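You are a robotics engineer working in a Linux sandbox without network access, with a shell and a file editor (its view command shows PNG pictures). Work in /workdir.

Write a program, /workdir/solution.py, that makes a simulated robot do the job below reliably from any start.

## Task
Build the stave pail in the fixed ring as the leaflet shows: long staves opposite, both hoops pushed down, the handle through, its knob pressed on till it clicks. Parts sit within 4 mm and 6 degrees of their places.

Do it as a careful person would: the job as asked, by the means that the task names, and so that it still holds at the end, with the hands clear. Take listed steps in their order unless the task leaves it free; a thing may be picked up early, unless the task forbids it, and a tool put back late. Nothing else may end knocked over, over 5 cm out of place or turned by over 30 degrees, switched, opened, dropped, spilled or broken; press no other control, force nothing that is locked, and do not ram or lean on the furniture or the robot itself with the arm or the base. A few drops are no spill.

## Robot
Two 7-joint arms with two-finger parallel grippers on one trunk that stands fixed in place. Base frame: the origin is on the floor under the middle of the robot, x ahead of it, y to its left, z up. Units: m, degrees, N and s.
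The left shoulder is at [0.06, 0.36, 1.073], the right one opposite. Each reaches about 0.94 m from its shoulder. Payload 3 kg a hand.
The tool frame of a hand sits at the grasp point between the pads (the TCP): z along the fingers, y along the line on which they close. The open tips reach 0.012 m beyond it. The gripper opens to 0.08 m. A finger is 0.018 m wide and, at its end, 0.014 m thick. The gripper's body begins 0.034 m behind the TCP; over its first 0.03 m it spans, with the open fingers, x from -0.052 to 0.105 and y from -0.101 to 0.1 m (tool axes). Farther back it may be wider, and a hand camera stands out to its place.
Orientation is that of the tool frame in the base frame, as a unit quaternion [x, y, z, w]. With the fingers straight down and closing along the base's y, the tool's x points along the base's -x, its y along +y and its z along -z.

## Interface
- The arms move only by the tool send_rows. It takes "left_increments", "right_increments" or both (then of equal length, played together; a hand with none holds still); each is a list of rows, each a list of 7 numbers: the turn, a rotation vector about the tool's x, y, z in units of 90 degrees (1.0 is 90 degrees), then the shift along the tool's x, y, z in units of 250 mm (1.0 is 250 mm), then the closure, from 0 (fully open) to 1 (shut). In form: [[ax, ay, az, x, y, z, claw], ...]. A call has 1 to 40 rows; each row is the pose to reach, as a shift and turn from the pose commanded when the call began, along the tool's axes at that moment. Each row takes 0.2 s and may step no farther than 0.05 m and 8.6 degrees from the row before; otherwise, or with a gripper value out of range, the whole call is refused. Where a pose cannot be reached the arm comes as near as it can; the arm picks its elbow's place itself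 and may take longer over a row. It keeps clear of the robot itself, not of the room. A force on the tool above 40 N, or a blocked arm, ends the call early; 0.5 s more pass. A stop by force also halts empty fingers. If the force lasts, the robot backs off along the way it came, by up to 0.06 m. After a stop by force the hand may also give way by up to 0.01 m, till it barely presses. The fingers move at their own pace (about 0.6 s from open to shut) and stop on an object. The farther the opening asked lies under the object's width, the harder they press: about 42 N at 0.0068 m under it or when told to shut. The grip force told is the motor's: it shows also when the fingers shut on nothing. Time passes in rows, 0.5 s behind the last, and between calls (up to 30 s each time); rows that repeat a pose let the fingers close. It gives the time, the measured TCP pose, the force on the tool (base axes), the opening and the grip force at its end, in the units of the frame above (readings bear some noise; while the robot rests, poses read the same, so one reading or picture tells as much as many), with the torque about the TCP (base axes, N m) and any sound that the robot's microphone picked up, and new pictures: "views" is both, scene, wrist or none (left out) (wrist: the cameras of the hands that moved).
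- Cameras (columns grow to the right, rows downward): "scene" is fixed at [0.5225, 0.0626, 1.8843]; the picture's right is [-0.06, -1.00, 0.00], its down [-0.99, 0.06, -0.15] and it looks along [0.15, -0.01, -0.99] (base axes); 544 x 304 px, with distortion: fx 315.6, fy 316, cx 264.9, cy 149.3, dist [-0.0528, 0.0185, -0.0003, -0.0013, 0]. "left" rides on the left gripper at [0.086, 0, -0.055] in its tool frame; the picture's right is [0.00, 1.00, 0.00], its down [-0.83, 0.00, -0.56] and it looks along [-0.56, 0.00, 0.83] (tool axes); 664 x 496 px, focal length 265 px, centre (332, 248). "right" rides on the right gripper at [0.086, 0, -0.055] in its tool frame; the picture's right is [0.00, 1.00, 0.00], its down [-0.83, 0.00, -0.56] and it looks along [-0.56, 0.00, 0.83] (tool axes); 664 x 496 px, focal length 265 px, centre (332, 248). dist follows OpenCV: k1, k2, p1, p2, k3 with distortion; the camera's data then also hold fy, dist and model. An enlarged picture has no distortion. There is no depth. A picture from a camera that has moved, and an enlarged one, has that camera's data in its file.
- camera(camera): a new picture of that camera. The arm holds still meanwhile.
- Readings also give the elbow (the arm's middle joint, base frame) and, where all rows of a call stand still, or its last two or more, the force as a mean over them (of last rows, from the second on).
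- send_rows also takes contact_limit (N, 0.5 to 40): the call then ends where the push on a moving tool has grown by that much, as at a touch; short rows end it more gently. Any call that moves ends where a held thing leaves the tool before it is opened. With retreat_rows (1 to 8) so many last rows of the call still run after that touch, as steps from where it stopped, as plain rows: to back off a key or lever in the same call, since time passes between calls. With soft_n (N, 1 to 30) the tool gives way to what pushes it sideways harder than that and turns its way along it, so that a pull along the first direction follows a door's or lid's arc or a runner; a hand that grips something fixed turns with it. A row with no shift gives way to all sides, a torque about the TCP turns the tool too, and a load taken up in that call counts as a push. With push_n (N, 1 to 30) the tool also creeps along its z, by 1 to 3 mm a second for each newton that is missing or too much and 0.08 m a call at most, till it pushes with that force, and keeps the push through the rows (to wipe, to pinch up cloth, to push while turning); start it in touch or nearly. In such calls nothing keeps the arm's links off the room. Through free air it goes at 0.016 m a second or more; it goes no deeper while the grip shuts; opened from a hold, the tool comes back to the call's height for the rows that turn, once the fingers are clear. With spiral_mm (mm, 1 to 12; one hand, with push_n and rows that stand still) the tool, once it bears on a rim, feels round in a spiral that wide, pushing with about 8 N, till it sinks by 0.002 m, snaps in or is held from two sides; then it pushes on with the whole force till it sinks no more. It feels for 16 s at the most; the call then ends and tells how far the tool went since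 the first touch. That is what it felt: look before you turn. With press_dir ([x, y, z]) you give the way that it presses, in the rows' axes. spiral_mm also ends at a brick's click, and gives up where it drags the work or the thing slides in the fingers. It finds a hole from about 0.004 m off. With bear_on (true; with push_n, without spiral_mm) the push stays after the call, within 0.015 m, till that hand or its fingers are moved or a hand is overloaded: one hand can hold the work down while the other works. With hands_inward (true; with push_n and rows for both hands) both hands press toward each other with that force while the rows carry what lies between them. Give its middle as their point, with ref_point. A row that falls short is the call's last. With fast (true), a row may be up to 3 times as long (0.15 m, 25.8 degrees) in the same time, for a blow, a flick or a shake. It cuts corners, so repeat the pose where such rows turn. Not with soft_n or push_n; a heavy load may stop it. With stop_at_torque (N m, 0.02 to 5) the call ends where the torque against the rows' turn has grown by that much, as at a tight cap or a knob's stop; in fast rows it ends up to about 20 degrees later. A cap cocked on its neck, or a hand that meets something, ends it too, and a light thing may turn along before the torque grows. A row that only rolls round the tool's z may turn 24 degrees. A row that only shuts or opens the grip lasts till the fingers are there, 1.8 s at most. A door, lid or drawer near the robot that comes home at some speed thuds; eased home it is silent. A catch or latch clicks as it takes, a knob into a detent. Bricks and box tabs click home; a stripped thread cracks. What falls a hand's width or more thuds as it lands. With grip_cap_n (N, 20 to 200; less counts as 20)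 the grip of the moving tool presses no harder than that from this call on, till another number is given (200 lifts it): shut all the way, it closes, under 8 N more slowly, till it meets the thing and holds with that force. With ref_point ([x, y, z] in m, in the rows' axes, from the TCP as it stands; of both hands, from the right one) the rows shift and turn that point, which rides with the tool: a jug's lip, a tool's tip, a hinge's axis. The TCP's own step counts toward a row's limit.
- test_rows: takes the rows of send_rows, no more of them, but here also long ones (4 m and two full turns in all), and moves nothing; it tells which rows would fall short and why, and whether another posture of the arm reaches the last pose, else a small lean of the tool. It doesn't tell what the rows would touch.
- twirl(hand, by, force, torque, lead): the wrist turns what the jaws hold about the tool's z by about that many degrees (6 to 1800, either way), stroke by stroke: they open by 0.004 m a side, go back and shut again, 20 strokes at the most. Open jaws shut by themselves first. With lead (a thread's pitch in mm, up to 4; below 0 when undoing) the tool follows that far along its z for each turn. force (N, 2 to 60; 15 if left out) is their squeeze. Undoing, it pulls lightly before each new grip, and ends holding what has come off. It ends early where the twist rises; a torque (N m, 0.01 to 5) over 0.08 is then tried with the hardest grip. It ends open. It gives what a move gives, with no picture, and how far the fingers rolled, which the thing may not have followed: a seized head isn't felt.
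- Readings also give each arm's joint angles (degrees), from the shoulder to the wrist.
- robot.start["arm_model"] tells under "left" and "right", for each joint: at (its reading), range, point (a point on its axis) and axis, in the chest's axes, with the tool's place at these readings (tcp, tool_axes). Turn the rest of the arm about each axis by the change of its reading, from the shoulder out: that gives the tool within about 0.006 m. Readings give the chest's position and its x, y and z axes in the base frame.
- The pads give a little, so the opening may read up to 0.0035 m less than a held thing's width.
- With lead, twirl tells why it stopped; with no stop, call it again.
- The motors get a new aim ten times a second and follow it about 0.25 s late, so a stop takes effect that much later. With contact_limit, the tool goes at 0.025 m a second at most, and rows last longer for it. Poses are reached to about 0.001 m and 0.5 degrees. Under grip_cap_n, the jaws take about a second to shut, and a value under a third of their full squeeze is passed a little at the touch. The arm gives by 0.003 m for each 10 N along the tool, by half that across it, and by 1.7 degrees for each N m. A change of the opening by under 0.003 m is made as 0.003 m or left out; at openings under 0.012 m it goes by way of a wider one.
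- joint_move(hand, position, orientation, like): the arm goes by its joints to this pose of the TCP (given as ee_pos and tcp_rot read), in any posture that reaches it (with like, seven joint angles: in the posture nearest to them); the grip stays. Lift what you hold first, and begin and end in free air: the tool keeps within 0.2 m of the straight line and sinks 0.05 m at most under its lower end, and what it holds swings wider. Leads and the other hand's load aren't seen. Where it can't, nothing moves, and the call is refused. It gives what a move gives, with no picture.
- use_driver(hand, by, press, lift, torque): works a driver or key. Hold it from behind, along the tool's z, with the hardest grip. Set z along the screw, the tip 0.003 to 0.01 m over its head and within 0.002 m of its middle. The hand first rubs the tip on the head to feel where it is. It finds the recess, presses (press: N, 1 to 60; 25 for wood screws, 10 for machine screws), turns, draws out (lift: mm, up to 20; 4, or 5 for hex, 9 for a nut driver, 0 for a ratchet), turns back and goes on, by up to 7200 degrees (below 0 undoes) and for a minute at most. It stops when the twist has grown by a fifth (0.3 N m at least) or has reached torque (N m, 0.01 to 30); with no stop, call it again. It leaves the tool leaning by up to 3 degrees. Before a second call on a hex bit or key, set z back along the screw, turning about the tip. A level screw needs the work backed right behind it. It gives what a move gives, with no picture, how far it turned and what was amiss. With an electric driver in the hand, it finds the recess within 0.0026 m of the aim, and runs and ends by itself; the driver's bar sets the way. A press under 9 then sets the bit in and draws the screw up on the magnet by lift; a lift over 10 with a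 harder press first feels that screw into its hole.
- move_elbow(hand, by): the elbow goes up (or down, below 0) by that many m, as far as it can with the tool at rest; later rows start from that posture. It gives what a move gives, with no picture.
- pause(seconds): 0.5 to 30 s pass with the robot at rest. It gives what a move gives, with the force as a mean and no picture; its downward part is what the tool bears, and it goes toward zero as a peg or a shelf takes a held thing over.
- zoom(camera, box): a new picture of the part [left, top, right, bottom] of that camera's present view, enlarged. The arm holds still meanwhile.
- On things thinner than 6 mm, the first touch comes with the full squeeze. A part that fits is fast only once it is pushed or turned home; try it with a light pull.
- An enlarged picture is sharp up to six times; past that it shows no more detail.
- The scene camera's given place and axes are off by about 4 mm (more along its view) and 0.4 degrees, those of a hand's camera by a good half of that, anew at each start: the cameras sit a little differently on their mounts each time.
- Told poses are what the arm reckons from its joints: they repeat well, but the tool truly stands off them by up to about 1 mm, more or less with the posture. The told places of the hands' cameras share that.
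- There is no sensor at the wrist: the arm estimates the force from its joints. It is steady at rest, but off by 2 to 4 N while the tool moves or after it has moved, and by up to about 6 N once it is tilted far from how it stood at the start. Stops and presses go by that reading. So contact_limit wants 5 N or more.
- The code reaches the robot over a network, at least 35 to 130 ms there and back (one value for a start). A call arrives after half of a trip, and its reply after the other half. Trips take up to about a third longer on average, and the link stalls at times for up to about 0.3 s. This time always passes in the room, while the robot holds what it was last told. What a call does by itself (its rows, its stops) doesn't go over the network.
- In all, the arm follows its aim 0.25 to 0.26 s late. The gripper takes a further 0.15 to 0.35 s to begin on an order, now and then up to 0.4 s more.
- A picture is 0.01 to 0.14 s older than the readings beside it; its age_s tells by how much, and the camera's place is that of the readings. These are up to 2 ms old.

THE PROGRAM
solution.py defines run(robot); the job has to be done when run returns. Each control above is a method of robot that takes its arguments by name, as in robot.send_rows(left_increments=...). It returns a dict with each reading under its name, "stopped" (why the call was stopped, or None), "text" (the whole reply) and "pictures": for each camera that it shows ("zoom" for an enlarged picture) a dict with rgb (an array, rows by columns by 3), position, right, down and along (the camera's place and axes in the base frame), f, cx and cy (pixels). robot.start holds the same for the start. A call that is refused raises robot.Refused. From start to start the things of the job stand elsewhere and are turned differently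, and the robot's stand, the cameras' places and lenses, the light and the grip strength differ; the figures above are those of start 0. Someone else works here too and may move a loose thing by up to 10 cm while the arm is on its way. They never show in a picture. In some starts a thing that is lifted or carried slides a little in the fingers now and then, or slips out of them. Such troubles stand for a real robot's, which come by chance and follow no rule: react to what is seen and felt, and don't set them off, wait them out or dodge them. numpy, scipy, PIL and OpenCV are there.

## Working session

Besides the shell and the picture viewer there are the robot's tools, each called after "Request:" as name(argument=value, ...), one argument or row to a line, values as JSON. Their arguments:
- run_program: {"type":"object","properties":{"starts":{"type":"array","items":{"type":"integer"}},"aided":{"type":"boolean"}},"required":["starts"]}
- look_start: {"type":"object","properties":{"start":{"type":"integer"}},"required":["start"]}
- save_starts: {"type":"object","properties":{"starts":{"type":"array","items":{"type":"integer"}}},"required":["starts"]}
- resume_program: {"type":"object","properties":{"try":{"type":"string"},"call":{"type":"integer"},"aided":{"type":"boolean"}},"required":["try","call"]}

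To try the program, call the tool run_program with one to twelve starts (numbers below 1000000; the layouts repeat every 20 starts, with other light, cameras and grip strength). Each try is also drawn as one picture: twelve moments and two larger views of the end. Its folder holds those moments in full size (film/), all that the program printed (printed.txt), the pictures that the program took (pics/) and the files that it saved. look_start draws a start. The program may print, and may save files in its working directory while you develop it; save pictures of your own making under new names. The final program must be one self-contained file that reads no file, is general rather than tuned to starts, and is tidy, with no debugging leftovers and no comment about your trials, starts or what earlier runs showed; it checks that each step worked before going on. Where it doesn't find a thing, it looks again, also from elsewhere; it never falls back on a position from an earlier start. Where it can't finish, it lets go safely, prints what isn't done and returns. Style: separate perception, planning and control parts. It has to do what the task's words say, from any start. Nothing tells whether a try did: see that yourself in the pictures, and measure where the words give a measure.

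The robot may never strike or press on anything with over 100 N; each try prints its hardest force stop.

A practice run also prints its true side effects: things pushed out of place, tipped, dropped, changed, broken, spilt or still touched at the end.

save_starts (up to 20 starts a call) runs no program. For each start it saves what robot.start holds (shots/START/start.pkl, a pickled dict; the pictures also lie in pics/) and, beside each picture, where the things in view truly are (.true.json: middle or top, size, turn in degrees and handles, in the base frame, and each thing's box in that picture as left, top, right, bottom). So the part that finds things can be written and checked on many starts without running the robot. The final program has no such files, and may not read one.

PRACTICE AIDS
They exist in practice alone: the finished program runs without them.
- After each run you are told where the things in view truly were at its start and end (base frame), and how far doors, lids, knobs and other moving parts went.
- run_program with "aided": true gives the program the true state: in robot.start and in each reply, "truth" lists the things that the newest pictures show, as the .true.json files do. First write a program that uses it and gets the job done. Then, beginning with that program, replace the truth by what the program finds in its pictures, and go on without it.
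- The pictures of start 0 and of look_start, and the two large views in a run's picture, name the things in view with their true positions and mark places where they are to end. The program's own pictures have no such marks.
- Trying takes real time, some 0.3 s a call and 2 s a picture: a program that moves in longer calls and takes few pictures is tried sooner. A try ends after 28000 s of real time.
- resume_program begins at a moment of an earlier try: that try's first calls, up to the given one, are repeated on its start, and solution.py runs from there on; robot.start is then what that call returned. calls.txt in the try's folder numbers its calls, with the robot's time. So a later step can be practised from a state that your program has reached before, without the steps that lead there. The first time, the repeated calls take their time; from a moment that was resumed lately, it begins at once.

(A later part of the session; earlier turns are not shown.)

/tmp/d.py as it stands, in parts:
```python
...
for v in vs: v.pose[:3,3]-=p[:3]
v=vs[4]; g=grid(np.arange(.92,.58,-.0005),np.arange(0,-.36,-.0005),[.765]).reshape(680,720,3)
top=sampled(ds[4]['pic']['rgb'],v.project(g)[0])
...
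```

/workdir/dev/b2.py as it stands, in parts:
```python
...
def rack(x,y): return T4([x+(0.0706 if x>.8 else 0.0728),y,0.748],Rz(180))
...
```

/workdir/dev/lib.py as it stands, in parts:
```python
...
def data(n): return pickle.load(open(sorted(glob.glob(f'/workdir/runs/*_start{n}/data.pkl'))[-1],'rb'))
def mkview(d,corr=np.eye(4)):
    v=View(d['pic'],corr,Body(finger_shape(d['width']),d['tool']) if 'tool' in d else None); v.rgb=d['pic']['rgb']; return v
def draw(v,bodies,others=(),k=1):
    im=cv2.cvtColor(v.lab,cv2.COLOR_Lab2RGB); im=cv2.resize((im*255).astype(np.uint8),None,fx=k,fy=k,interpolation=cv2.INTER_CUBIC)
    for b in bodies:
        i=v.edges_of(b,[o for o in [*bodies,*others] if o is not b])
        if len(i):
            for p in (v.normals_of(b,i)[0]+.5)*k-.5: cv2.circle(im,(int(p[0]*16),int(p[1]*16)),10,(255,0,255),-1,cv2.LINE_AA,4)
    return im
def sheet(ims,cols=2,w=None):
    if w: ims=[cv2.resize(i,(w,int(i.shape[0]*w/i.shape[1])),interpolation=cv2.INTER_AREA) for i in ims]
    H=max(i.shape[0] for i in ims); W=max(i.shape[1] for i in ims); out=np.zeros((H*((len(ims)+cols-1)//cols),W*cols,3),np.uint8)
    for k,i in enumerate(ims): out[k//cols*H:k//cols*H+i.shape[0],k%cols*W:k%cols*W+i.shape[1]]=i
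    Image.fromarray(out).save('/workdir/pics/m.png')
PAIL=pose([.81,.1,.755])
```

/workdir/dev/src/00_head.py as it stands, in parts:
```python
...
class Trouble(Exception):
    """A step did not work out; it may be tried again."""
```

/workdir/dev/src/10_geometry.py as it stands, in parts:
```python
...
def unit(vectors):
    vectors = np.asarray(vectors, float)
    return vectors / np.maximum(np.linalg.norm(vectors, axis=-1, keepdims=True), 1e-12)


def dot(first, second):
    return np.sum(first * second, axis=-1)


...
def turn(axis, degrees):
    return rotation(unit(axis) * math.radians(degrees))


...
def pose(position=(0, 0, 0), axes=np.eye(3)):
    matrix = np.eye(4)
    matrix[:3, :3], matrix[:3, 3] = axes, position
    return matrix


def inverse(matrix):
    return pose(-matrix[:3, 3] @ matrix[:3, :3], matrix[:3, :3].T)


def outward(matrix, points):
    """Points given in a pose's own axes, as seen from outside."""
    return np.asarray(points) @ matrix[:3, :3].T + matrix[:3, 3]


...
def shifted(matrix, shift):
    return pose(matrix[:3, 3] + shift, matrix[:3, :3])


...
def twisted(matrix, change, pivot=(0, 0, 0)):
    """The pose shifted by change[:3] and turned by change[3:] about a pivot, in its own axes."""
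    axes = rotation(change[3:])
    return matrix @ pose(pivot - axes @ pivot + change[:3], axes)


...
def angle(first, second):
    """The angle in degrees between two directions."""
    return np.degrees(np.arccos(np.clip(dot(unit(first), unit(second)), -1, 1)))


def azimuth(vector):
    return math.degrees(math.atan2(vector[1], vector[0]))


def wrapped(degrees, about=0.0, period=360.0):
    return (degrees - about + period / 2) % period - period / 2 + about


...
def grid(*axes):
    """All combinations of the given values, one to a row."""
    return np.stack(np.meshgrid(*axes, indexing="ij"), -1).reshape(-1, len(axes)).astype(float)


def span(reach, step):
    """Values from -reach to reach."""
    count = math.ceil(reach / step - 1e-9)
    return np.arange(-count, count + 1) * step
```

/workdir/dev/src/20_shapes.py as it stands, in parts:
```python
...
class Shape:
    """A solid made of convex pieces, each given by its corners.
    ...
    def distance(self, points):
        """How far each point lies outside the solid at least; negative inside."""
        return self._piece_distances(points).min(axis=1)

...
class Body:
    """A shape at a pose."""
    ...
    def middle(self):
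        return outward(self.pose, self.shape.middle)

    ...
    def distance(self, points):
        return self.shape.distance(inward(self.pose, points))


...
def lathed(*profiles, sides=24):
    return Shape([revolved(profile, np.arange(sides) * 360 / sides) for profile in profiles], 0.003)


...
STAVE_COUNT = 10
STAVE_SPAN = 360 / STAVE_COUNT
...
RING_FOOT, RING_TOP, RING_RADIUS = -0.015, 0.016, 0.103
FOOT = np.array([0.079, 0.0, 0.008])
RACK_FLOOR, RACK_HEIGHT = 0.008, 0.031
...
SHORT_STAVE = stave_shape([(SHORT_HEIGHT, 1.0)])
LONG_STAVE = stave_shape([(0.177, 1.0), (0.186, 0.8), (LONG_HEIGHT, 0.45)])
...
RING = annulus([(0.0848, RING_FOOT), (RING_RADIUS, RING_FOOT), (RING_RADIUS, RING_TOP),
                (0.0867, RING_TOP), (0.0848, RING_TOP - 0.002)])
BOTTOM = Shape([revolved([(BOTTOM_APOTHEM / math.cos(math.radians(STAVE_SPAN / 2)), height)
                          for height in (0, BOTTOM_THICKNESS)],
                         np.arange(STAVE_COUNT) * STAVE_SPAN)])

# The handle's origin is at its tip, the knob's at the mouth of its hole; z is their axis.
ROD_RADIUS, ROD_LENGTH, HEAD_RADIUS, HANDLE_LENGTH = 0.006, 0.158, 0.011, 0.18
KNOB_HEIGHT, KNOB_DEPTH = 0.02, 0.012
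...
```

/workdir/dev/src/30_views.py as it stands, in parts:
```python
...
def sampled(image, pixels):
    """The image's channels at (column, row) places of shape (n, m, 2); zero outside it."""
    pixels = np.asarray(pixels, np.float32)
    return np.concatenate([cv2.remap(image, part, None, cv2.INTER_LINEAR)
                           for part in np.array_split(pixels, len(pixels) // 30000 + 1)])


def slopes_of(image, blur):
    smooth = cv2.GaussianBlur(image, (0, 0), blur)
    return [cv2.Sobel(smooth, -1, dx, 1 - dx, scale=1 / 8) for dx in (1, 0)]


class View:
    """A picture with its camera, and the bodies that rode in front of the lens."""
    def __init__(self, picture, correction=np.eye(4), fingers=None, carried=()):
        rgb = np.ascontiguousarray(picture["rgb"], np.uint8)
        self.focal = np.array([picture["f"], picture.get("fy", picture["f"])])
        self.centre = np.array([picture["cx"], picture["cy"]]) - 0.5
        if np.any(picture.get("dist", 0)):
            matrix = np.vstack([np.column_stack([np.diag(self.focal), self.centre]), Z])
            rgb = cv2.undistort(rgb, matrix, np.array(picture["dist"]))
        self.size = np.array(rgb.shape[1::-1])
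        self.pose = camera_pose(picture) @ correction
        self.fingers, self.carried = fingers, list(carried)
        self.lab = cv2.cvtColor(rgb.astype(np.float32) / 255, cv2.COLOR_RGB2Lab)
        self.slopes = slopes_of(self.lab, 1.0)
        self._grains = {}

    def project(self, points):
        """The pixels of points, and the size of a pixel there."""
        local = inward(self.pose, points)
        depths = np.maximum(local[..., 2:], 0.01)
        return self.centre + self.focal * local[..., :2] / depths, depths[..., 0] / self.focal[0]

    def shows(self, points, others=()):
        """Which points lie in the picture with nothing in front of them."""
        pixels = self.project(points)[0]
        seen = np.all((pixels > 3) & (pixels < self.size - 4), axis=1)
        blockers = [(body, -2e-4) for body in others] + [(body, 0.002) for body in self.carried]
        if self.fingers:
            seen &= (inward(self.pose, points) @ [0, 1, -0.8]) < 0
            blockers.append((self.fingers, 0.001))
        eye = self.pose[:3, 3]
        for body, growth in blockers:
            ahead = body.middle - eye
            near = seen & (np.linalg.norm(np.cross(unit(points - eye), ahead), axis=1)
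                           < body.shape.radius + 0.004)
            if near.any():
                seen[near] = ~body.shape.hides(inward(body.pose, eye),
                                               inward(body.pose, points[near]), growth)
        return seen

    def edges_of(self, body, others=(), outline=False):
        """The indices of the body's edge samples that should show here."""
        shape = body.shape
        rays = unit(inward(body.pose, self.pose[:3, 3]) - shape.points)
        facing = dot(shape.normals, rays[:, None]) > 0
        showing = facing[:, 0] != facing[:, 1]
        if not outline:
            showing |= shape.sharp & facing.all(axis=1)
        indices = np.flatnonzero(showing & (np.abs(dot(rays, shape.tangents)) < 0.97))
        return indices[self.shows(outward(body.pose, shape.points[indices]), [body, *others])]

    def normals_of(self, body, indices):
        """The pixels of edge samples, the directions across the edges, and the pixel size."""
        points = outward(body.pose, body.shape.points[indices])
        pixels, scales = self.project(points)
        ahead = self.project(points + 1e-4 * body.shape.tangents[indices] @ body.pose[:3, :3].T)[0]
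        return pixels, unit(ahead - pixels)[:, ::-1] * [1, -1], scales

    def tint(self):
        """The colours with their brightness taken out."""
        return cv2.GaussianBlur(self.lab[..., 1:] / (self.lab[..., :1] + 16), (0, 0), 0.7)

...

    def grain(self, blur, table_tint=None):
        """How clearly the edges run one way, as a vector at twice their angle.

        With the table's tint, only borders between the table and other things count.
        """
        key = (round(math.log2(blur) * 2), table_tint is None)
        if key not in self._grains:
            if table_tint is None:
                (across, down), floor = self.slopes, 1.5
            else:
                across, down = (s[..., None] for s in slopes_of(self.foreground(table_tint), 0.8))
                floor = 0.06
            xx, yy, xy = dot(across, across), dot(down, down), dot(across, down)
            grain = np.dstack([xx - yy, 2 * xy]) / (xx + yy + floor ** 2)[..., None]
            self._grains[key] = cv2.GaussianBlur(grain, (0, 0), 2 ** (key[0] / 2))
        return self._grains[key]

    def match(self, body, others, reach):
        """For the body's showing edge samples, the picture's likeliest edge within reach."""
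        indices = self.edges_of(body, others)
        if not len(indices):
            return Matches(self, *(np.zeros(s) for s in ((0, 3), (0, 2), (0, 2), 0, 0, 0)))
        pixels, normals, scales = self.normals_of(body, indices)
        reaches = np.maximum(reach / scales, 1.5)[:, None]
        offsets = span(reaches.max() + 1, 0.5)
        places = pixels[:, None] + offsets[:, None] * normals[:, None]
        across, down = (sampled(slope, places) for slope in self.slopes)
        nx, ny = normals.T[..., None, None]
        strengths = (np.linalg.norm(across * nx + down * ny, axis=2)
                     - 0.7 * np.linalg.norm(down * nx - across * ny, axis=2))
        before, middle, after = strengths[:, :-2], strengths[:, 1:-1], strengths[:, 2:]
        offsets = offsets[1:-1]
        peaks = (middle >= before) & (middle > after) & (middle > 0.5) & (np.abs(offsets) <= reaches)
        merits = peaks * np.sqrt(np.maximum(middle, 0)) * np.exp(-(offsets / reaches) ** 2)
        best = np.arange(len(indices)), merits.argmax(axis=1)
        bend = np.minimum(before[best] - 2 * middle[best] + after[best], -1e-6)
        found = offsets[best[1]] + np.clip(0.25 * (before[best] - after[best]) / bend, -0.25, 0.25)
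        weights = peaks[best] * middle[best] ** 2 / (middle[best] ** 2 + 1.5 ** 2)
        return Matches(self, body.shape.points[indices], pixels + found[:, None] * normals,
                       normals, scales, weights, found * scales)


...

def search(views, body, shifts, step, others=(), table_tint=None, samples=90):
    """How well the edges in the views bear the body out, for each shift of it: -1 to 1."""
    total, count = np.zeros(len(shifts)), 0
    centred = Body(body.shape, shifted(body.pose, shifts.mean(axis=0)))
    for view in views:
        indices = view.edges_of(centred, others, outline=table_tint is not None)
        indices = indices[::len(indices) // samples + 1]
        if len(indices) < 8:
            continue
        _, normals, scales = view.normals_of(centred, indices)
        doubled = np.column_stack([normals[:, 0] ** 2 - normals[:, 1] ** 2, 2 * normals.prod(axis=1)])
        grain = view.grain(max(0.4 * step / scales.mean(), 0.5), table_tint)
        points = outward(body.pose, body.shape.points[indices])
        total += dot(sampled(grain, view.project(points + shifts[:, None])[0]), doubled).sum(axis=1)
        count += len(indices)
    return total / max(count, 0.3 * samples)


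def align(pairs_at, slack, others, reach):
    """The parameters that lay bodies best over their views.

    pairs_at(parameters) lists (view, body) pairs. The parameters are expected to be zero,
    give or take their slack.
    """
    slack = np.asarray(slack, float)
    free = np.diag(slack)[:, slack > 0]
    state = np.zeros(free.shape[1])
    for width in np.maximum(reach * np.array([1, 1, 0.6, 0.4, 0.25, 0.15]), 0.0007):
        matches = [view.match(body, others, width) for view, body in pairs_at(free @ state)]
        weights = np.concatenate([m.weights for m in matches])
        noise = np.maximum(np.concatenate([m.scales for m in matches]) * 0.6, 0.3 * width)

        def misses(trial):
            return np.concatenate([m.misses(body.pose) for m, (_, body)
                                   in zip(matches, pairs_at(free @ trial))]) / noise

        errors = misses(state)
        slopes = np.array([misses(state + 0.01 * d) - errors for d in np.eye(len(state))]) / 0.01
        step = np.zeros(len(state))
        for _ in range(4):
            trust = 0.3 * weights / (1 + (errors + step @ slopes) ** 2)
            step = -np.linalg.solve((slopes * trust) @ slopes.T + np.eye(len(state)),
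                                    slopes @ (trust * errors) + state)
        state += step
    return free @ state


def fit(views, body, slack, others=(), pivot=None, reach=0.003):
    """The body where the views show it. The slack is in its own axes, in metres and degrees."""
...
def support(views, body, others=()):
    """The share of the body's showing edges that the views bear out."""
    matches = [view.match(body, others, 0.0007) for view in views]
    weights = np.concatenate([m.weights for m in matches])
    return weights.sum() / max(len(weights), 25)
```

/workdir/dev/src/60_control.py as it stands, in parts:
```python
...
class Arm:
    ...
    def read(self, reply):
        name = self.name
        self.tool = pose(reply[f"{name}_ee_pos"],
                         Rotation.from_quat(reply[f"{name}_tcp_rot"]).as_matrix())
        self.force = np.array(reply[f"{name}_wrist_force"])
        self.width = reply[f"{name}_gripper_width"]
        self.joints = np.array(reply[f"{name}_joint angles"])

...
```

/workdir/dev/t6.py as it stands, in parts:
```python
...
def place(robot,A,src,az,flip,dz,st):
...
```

View /workdir/pics/m.png

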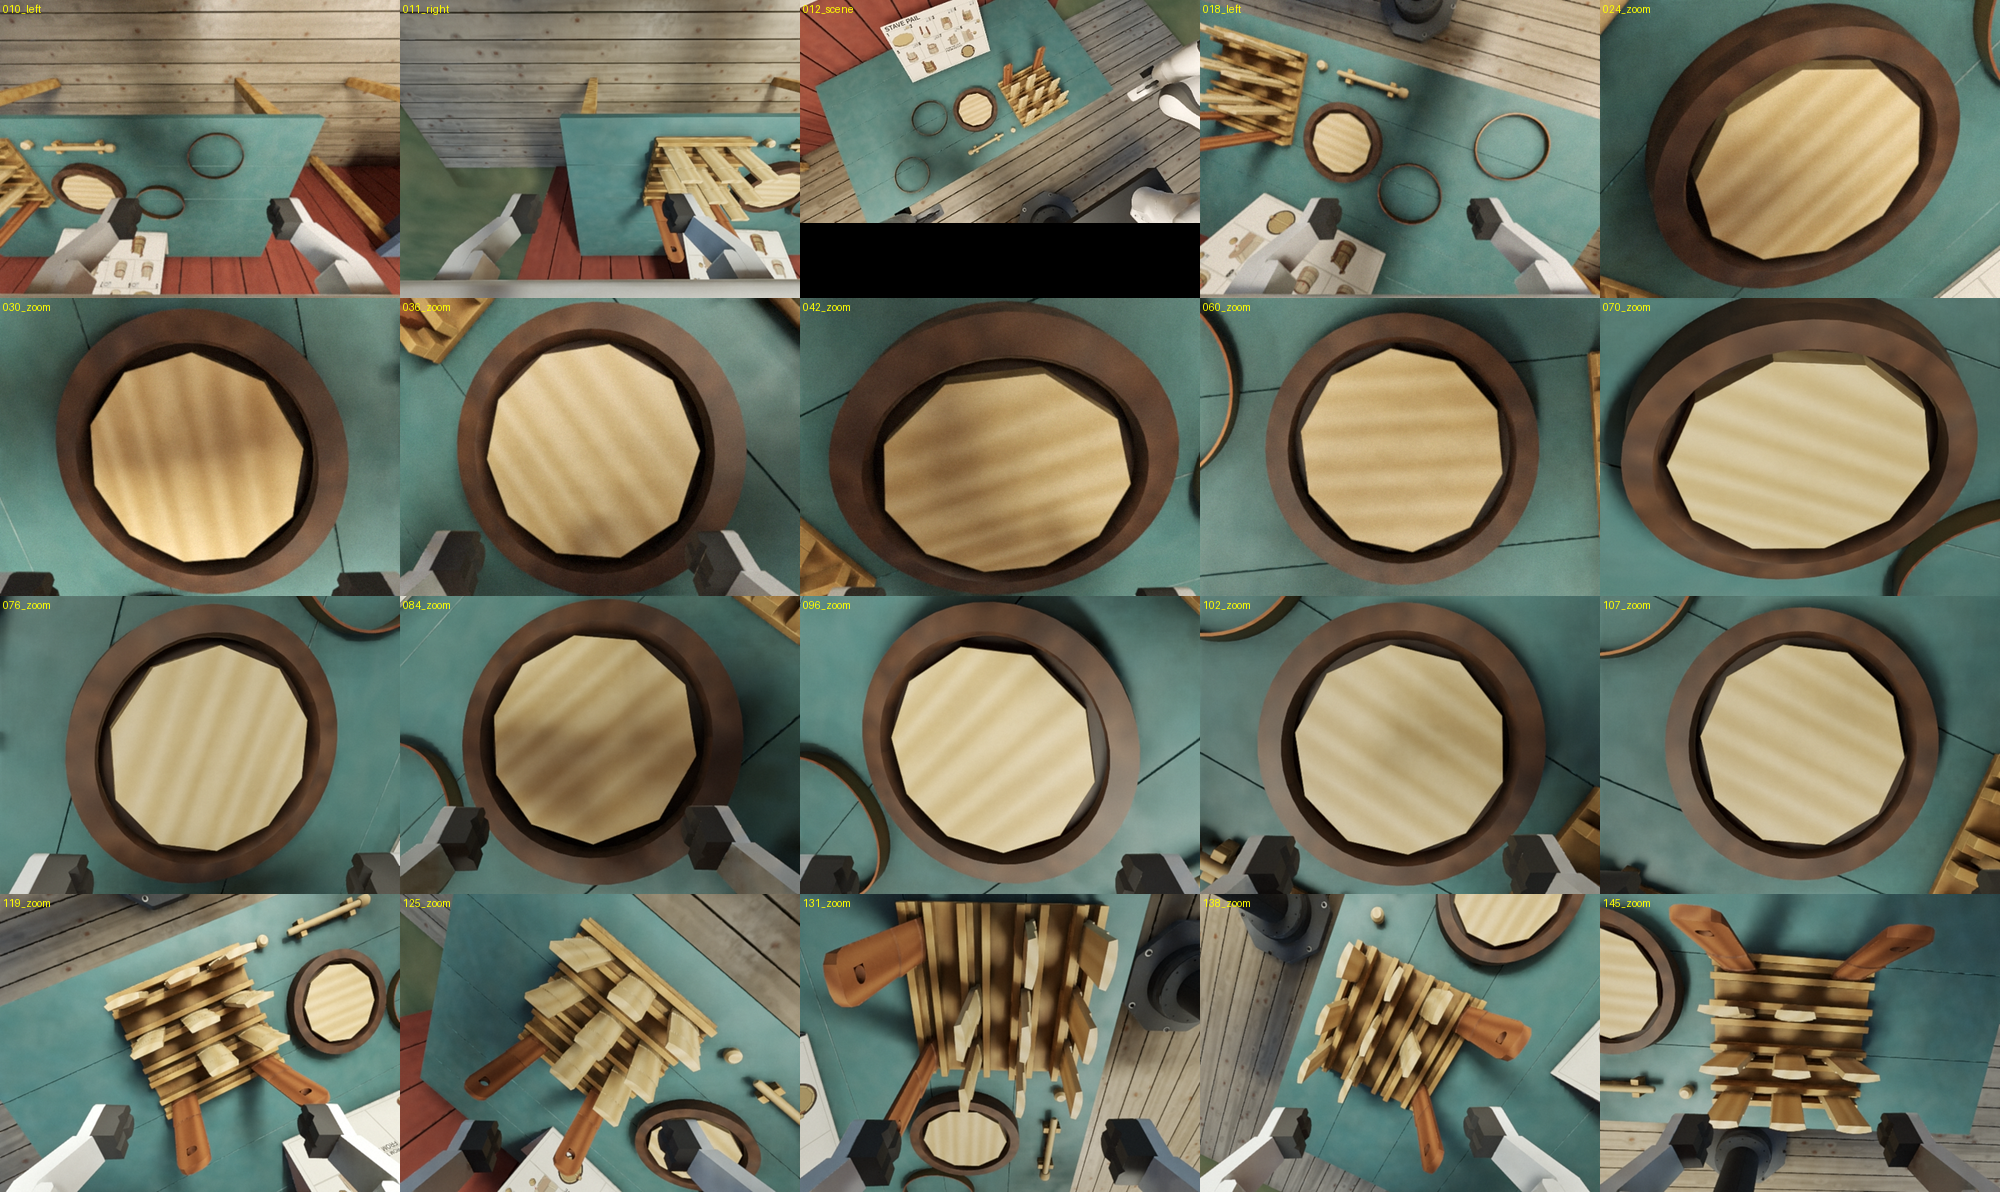

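```bash
cd /workdir; sed -i 's/reshape(680,720,3)/reshape(-1,720,3)[:680]/' /tmp/d.py; rm pics/m.png; python3 /tmp/d.py
```

```text
(no output)
```

View /workdir/pics/m.png

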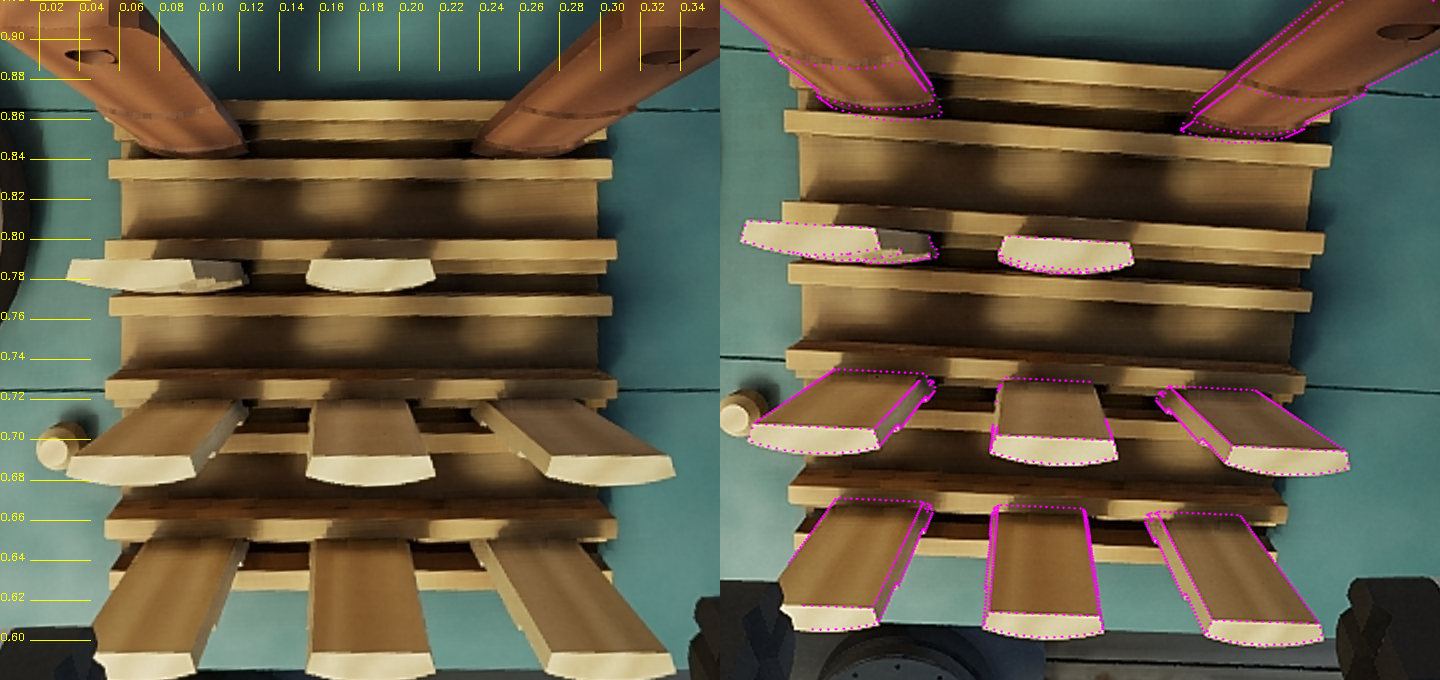

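```bash
cd /workdir/dev/src && python3 - <<'EOF'
p='20_shapes.py'; s=open(p).read()
s=s.replace('''
# The handle's origin''','''RING_DISC = lathed([(RING_RADIUS, RING_FOOT), (RING_RADIUS, RING_TOP)])
RACK = Shape([grid((-0.123, 0.123), (-0.125, 0.125), (0, RACK_HEIGHT))])

# The handle's origin''')
open(p,'w').write(s)
p='30_views.py'; s=open(p).read()
s=s.replace('''        seen = np.all((pixels > 3) & (pixels < self.size - 4), axis=1)
''','''        seen = np.all((pixels > 3) & (pixels < self.size - 4), axis=1)
''')
a=s.index('def search('); b=s.index('def align(')
s=s[:a]+'''def search(views, body, shifts, step, others=(), samples=90):
    """How well the edges in the views bear the body out, for each shift of it: -1 to 1."""
    total, count = np.zeros(len(shifts)), 0
    centred = Body(body.shape, shifted(body.pose, shifts.mean(axis=0)))
    for view in views:
        indices = view.edges_of(centred, others)
        indices = indices[::len(indices) // samples + 1]
        if len(indices) < 8:
            continue
        _, normals, scales = view.normals_of(centred, indices)
        doubled = np.column_stack([normals[:, 0] ** 2 - normals[:, 1] ** 2, 2 * normals.prod(axis=1)])
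        grain = view.grain(max(0.4 * step / scales.mean(), 0.5))
        points = outward(body.pose, body.shape.points[indices])
        total += dot(sampled(grain, view.project(points + shifts[:, None])[0]), doubled).sum(axis=1)
        count += len(indices)
    return total / max(count, 0.3 * samples)


'''+s[b:]
a=s.index('    def grain('); b=s.index('    def match(')
s=s[:a]+'''    def grain(self, blur):
        """How clearly the edges run one way, as a vector at twice their angle."""
        level = round(math.log2(blur) * 2)
        if level not in self._grains:
            across, down = self.slopes
            xx, yy, xy = dot(across, across), dot(down, down), dot(across, down)
            grain = np.dstack([xx - yy, 2 * xy]) / (xx + yy + 2.5 ** 2)[..., None]
            self._grains[level] = cv2.GaussianBlur(grain, (0, 0), 2 ** (level / 2))
        return self._grains[level]

'''+s[b:]
s=s.replace("def edges_of(self, body, others=(), outline=False):","def edges_of(self, body, others=()):")
s=s.replace('''        showing = facing[:, 0] != facing[:, 1]
        if not outline:
            showing |= shape.sharp & facing.all(axis=1)
''','''        showing = (facing[:, 0] != facing[:, 1]) | (shape.sharp & facing.all(axis=1))
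''')
s=s.replace('''def slopes_of(image, blur):
    smooth = cv2.GaussianBlur(image, (0, 0), blur)
    return [cv2.Sobel(smooth, -1, dx, 1 - dx, scale=1 / 8) for dx in (1, 0)]


''','')
s=s.replace('''        self.slopes = slopes_of(self.lab, 1.0)
''','''        smooth = cv2.GaussianBlur(self.lab, (0, 0), 1.0)
        self.slopes = [cv2.Sobel(smooth, -1, dx, 1 - dx, scale=1 / 8) for dx in (1, 0)]
''')
open(p,'w').write(s)
EOF
cat > 31_finding.py <<'EOF'
# ======================================================================================
# Perception: finding the parts
# ======================================================================================

WORK_AREA = np.array([(0.5, -0.5), (1.1, 0.7)])
TABLE_HEIGHTS = np.arange(0.64, 0.86, 0.015)
MAP_CELL = 0.002


def work_area_points(height):
    low, high = WORK_AREA
    xs, ys = (np.arange(a, b, MAP_CELL) for a, b in zip(low, high))
    return grid(xs, ys, [height]).reshape(len(xs), len(ys), 3)


def measure_table_tint(view):
    """The colour that most of the work area has."""
    points = work_area_points(TABLE_HEIGHTS.mean())[::8, ::8].reshape(-1, 3)
    tints = sampled(view.tint(), view.project(points[view.shows(points)])[0][None])[0]
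    neighbours = (np.linalg.norm(tints[:, None] - tints[::10], axis=2) < 0.08).sum(axis=0)
    return np.median(tints[np.linalg.norm(tints - tints[::10][neighbours.argmax()], axis=1) < 0.15], axis=0)


def footprints(view, table_tint, variants, count=3, known=()):
    """The places where one of the variants would cover the table as the view shows it covered.

    The variants are bodies with their middles over the origin. The best comes first.
    """
    foreground, maps, found = view.foreground(table_tint), {}, []
    for body in variants:
        height = round(body.middle[2], 3)
        if height not in maps:
            points = work_area_points(height)
            maps[height] = points, sampled(foreground - 0.3, view.project(points)[0])
        points, cover = maps[height]
        steps = span(body.shape.radius + 0.014, MAP_CELL)
        distances = body.distance(grid(steps, steps, [height])).reshape(len(steps), -1)
        inside, around = distances < 0.0008, (distances > 0.004) & (distances < 0.012)
        scores = cv2.filter2D(cover, -1, (inside / inside.sum() - around / around.sum()).astype(np.float32),
                              borderType=cv2.BORDER_CONSTANT)
        peaks = (scores == cv2.dilate(scores, np.ones((11, 11)))) & (scores > 0.12)
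        found += [(score, Body(body.shape, shifted(body.pose, point * [1, 1, 0])))
                  for score, point in zip(scores[peaks], points[peaks])]
    best = []
    for _, body in sorted(found, key=lambda item: -item[0]):
        if (all(np.linalg.norm((body.middle - other.middle)[:2]) > 0.03 for other in best)
                and all(other.distance(body.middle[None])[0] > 0.004 for other in known)):
            best.append(body)
            if len(best) == count:
                break
    return best


def centred(shape, axes, height, over=(0, 0)):
    """The shape, so turned, with its middle at that height over a place."""
    return Body(shape, pose(np.r_[over[:2], height] - axes @ shape.middle, axes))


def best_fit(views, variants, shifts, step, slack, others=(), pivot=None, tries=2):
    """The best supported body among the shifted variants, fitted, and its support."""
    rough = []
    for body in variants:
        scores = search(views, body, shifts, step, others)
        rough.append((scores.max(), Body(body.shape, shifted(body.pose, shifts[scores.argmax()]))))
    fitted = [fit(views, body, slack, others, pivot, reach=1.2 * step)
              for _, body in sorted(rough, key=lambda item: -item[0])[:tries]]
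    return max(((body, support(views, body, others)) for body in fitted), key=lambda item: item[1])


def level_shifts(reach, step):
    return grid(span(reach, step), span(reach, step), [0])


def upright_pail(matrix):
    """The pail's frame, turned by whole staves so that its x points most nearly ahead."""
    return pose(matrix[:3, 3], turn(Z, wrapped(azimuth(matrix[:3, 0]), period=STAVE_SPAN)))


def find_pail(view, table_tint):
    """The pail's frame from one wide view, or None."""
    discs = [centred(RING_DISC, np.eye(3), height - RING_FOOT) for height in TABLE_HEIGHTS]
    for disc in footprints(view, table_tint, discs):
        ray = unit(disc.middle - view.pose[:3, 3])
        shifts = (level_shifts(0.009, 0.003)[:, None] + span(0.04, 0.008)[:, None] * ray).reshape(-1, 3)
        turned = [Body(BOTTOM, disc.pose @ pose(axes=turn(Z, yaw))) for yaw in np.arange(0, STAVE_SPAN, 4)]
        bottom, _ = best_fit([view], turned, shifts, 0.003, [0.01, 0.01, 0.02, 0, 0, 3], tries=4)
        ring = Body(RING, bottom.pose)
        if support([view], bottom, [ring]) > 0.5 and support([view], ring, [bottom]) > 0.35:
            return upright_pail(bottom.pose)
    return None


def calibrate(views, pail):
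    """The pail's frame and the camera's correction, from views of the bottom from all round."""
    def pairs_at(change):
        correction, frame_now = twisted(np.eye(4), change[6:12]), twisted(pail, change[:6])
        return [(view, Body(BOTTOM, view.pose @ inverse(view.pose @ correction) @ shifted(frame_now, own)))
                for view, own in zip(views, change[12:].reshape(-1, 3))]

    slack = ([0.008] * 3 + [0, 0, 0.04] + [0.002, 0.002, 0.004] + [0.005] * 3 + [0.0004] * 3 * len(views))
    change = align(pairs_at, slack, [Body(RING, pail)], 0.008)
    if np.median([support([view], body, [Body(RING, body.pose)]) for view, body in pairs_at(change)]) < 0.6:
        raise Trouble("the views of the bottom do not agree")
    return twisted(pail, change[:6]), twisted(np.eye(4), change[6:12])


def find_rack(view, table_tint, table_height):
    """The rack from one wide view, or None."""
    boxes = [centred(RACK, turn(Z, yaw), table_height + RACK_HEIGHT / 2) for yaw in range(-45, 45, 5)]
    return next(iter(footprints(view, table_tint, boxes, count=1)), None)


def fit_racked(views, stave, others, reach=0.002):
    """A stave in the rack: it may slide along its channel and lean across it."""
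    return fit(views, stave, [0.001, 0.004, 0.0007, 0.3, 3, 1.5], others, FOOT, reach)


def find_racked_staves(views, rack):
    """The ten staves, which all face one way, as views from above show them."""
    table_height = rack.pose[2, 3]
    tiles = level_shifts(0.12, 0.06) + rack.pose[:3, 3] * [1, 1, 0]
    shifts = level_shifts(0.03, 0.002)

    def peaks(shape, yaw, count, others):
        height = table_height + RACK_FLOOR + shape.middle[2]
        stave = centred(shape, turn(Z, yaw), height)
        hiding = [Body(RACK, shifted(rack.pose, (2 * shape.middle[2] - 0.07) * Z)), *others]
        places = np.concatenate([tile + shifts for tile in tiles])
        scores = np.concatenate([search(views, stave, tile + shifts, 0.002, hiding, samples=60)
                                 for tile in tiles])
        for other in others:
            scores[np.linalg.norm((places - other.middle)[:, :2], axis=1) < 0.04] = -1
        found = []
        for _ in range(count):
            best = scores.argmax()
            found.append((scores[best], Body(shape, shifted(stave.pose, places[best]))))
            scores[np.linalg.norm(places - places[best], axis=1) < 0.04] = -1
        return found

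    ways = [azimuth(rack.pose[:3, 0]) + quarter * 90 for quarter in range(4)]
    options = [peaks(SHORT_STAVE, yaw, STAVE_COUNT - 2, []) for yaw in ways]
    way = int(np.argmax([sum(score for score, _ in found) for found in options]))
    shorts = [stave for _, stave in options[way]]
    staves = shorts + [stave for _, stave in peaks(LONG_STAVE, ways[way], 2, shorts)]
    return staves


EOF
cd /workdir; cat >> dev/lib.py <<'EOF'
def rackb(x,y): return Body(LONG_STAVE if x>.8 else SHORT_STAVE,pose([x+(0.0706 if x>.8 else 0.0728),y,0.748],turn(Z,180)))
def calibrated(D):
    out={}
    for arm in('left','right'):
        P,C=calibrate([mkview(d) for d in D['views'] if d['tag']=='cal' and d['arm']==arm],PAIL); out[arm]=(PAIL[:3,3]-P[:3,3],C)
    def mk(d):
        b,C=out[d['arm']]; v=mkview(d,C); v.pose[:3,3]+=b; return v
    return mk
EOF
cat > /tmp/d.py <<'EOF'
exec(open('/workdir/dev/lib.py').read())
for n in (2,3,4,5,9):
    D=data(n); mk=calibrated(D); t=time.time()
    wide=[mkview(d) for d in D['views'] if d['tag']in('survey','scene')]+[mkview(D['views'][0])]
    tints=[measure_table_tint(v) for v in wide]; 
    for v,ti in zip(wide,tints):
        P=find_pail(v,ti); r=find_rack(v,ti,.74); print(n,ti,None if P is None else ((P-PAIL)[:3,3]*1e3,round(azimuth(P[:3,0]),1)),r and (r.middle[:2]*1e3,round(azimuth(r.pose[:3,0]))))
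    vs=[mk(d) for d in D['views'] if d['tag']=='rack']; r=find_rack(vs[0],tints[0],.74); print(r.middle*1e3,azimuth(r.pose[:3,0]),time.time()-t)
    st=find_racked_staves([vs[0],vs[3],vs[4]],r); print(np.array([s.middle[:2] for s in st]).T*1e3,azimuth(st[0].pose[:3,0]),time.time()-t)
EOF
python3 /tmp/d.py
```

```text
2 [-0.22  0.03] (array([-0.46,  1.84,  4.1 ]), -1.0) (array([ 748., -178.]), 0)
2 [-0.22  0.02] (array([-1.41,  6.97,  9.9 ]), -0.7) (array([ 752., -168.]), 0)
2 [-0.23  0.03] (array([-22.89,  28.99,  25.48]), -1.0) (array([826., 104.]), 0)
[ 750.  -180.   755.5] 0.0 1.4999544620513916
[[ 648.  648.  784.  716.  716.  716.  648.  784.  852.  854.]
 [-180. -264. -180. -264.  -98. -180.  -98.  -96.  -98. -262.]] 180.0 2.5782063007354736
3 [-0.24  0.05] (array([-1.66, 11.28, -2.92]), -1.2) (array([ 746., -170.]), 0)
3 [-0.24  0.04] (array([-2.46, -0.87,  5.43]), -0.5) (array([ 752., -174.]), 0)
3 [-0.26  0.04] None (array([816., 106.]), -10)
[ 750.  -180.   755.5] 0.0 1.5531022548675537
[[ 648.  648.  784.  716.  716.  716.  648.  784.  852.  854.]
 [-180. -264. -180. -264. -180.  -98.  -98.  -96.  -98. -262.]] 180.0 2.631756067276001
4 [-0.22 -0.  ] (array([19.84, -2.37,  2.65]), -0.4) (array([ 766., -182.]), 0)
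4 [-0.22  0.02] (array([-0.69,  6.65,  3.44]), 0.6) (array([ 752., -162.]), 0)
4 [-0.23  0.02] (array([-18.84,  29.02,  19.15]), -3.1) (array([826., 114.]), 0)
[ 750.  -180.   755.5] 0.0 1.5122804641723633
[[ 648.  784.  648.  716.  716.  648.  784.  716.  852.  852.]
 [-180. -180. -262.  -98. -262.  -98.  -98. -180.  -98. -262.]] 180.0 2.6011388301849365
5 [-0.22 -0.07] (array([ 0.44, -4.78,  4.56]), 1.4) (array([ 748., -184.]), 0)
5 [-0.21 -0.1 ] (array([-0.11,  4.97,  6.92]), -0.6) (array([ 752., -168.]), 0)
5 [-0.23 -0.1 ] (array([-7.52,  9.14, 10.73]), -1.9) (array([824., 102.]), 0)
[ 750.  -180.   755.5] 0.0 1.620589256286621
[[ 648.  648.  784.  716.  716.  784.  648.  716.  852.  854.]
 [-264. -180. -180.  -98. -264.  -98.  -98. -180.  -98. -264.]] 180.0 2.6623353958129883
9 [-0.22 -0.  ] (array([-3.16, -2.82,  5.26]), 1.0) (array([ 744., -184.]), 0)
9 [-0.22 -0.04] (array([-1.26,  1.43, 11.3 ]), -0.4) (array([ 750., -176.]), 0)
9 [-0.23 -0.04] (array([-29.35,  27.61,  31.29]), 0.8) (array([822.,  94.]), -10)
[ 750.  -178.   755.5] 0.0 1.4719374179840088
[[ 648.  648.  784.  716.  716.  648.  784.  716.  854.  854.]
 [-262. -180. -180. -262.  -96.  -96.  -96. -180.  -96. -262.]] 180.0 2.5511322021484375
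```

```bash
cd /workdir; rm -f pics/m.png; cat > /tmp/d.py <<'EOF'
exec(open('/workdir/dev/lib.py').read())
ims=[]
for n in (3,4):
    D=data(n); d=[d for d in D['views'] if d['tag']=='survey'][0]; v=mkview(d); ti=measure_table_tint(v); P=find_pail(v,ti)
    discs = [centred(RING_DISC, np.eye(3), height - RING_FOOT) for height in TABLE_HEIGHTS]
    print([b.middle*1e3 for b in footprints(v,ti,discs)])
    for T in (P,PAIL):
        b,r=Body(BOTTOM,T),Body(RING,T); print(support([v],b,[r]),support([v],r,[b]))
    u,w=v.project(PAIL[:3,3])[0].astype(int)*3; ims.append(draw(v,[Body(BOTTOM,P),Body(RING,P)],k=3)[w-240:w+240,u-240:u+240])
sheet(ims,2)
EOF
python3 /tmp/d.py
```

```text
[array([806., 102., 775.]), array([786., 126., 820.]), array([746., -50., 865.])]
0.8323725330293729 0.8336337211844219
0.6172360143819163 0.5417083110190928
[array([808., 110., 775.]), array([786., 134., 820.]), array([744., -38., 865.])]
0.8284525560499478 0.8886263171629857
0.49195339149351125 0.42509364696980945
```

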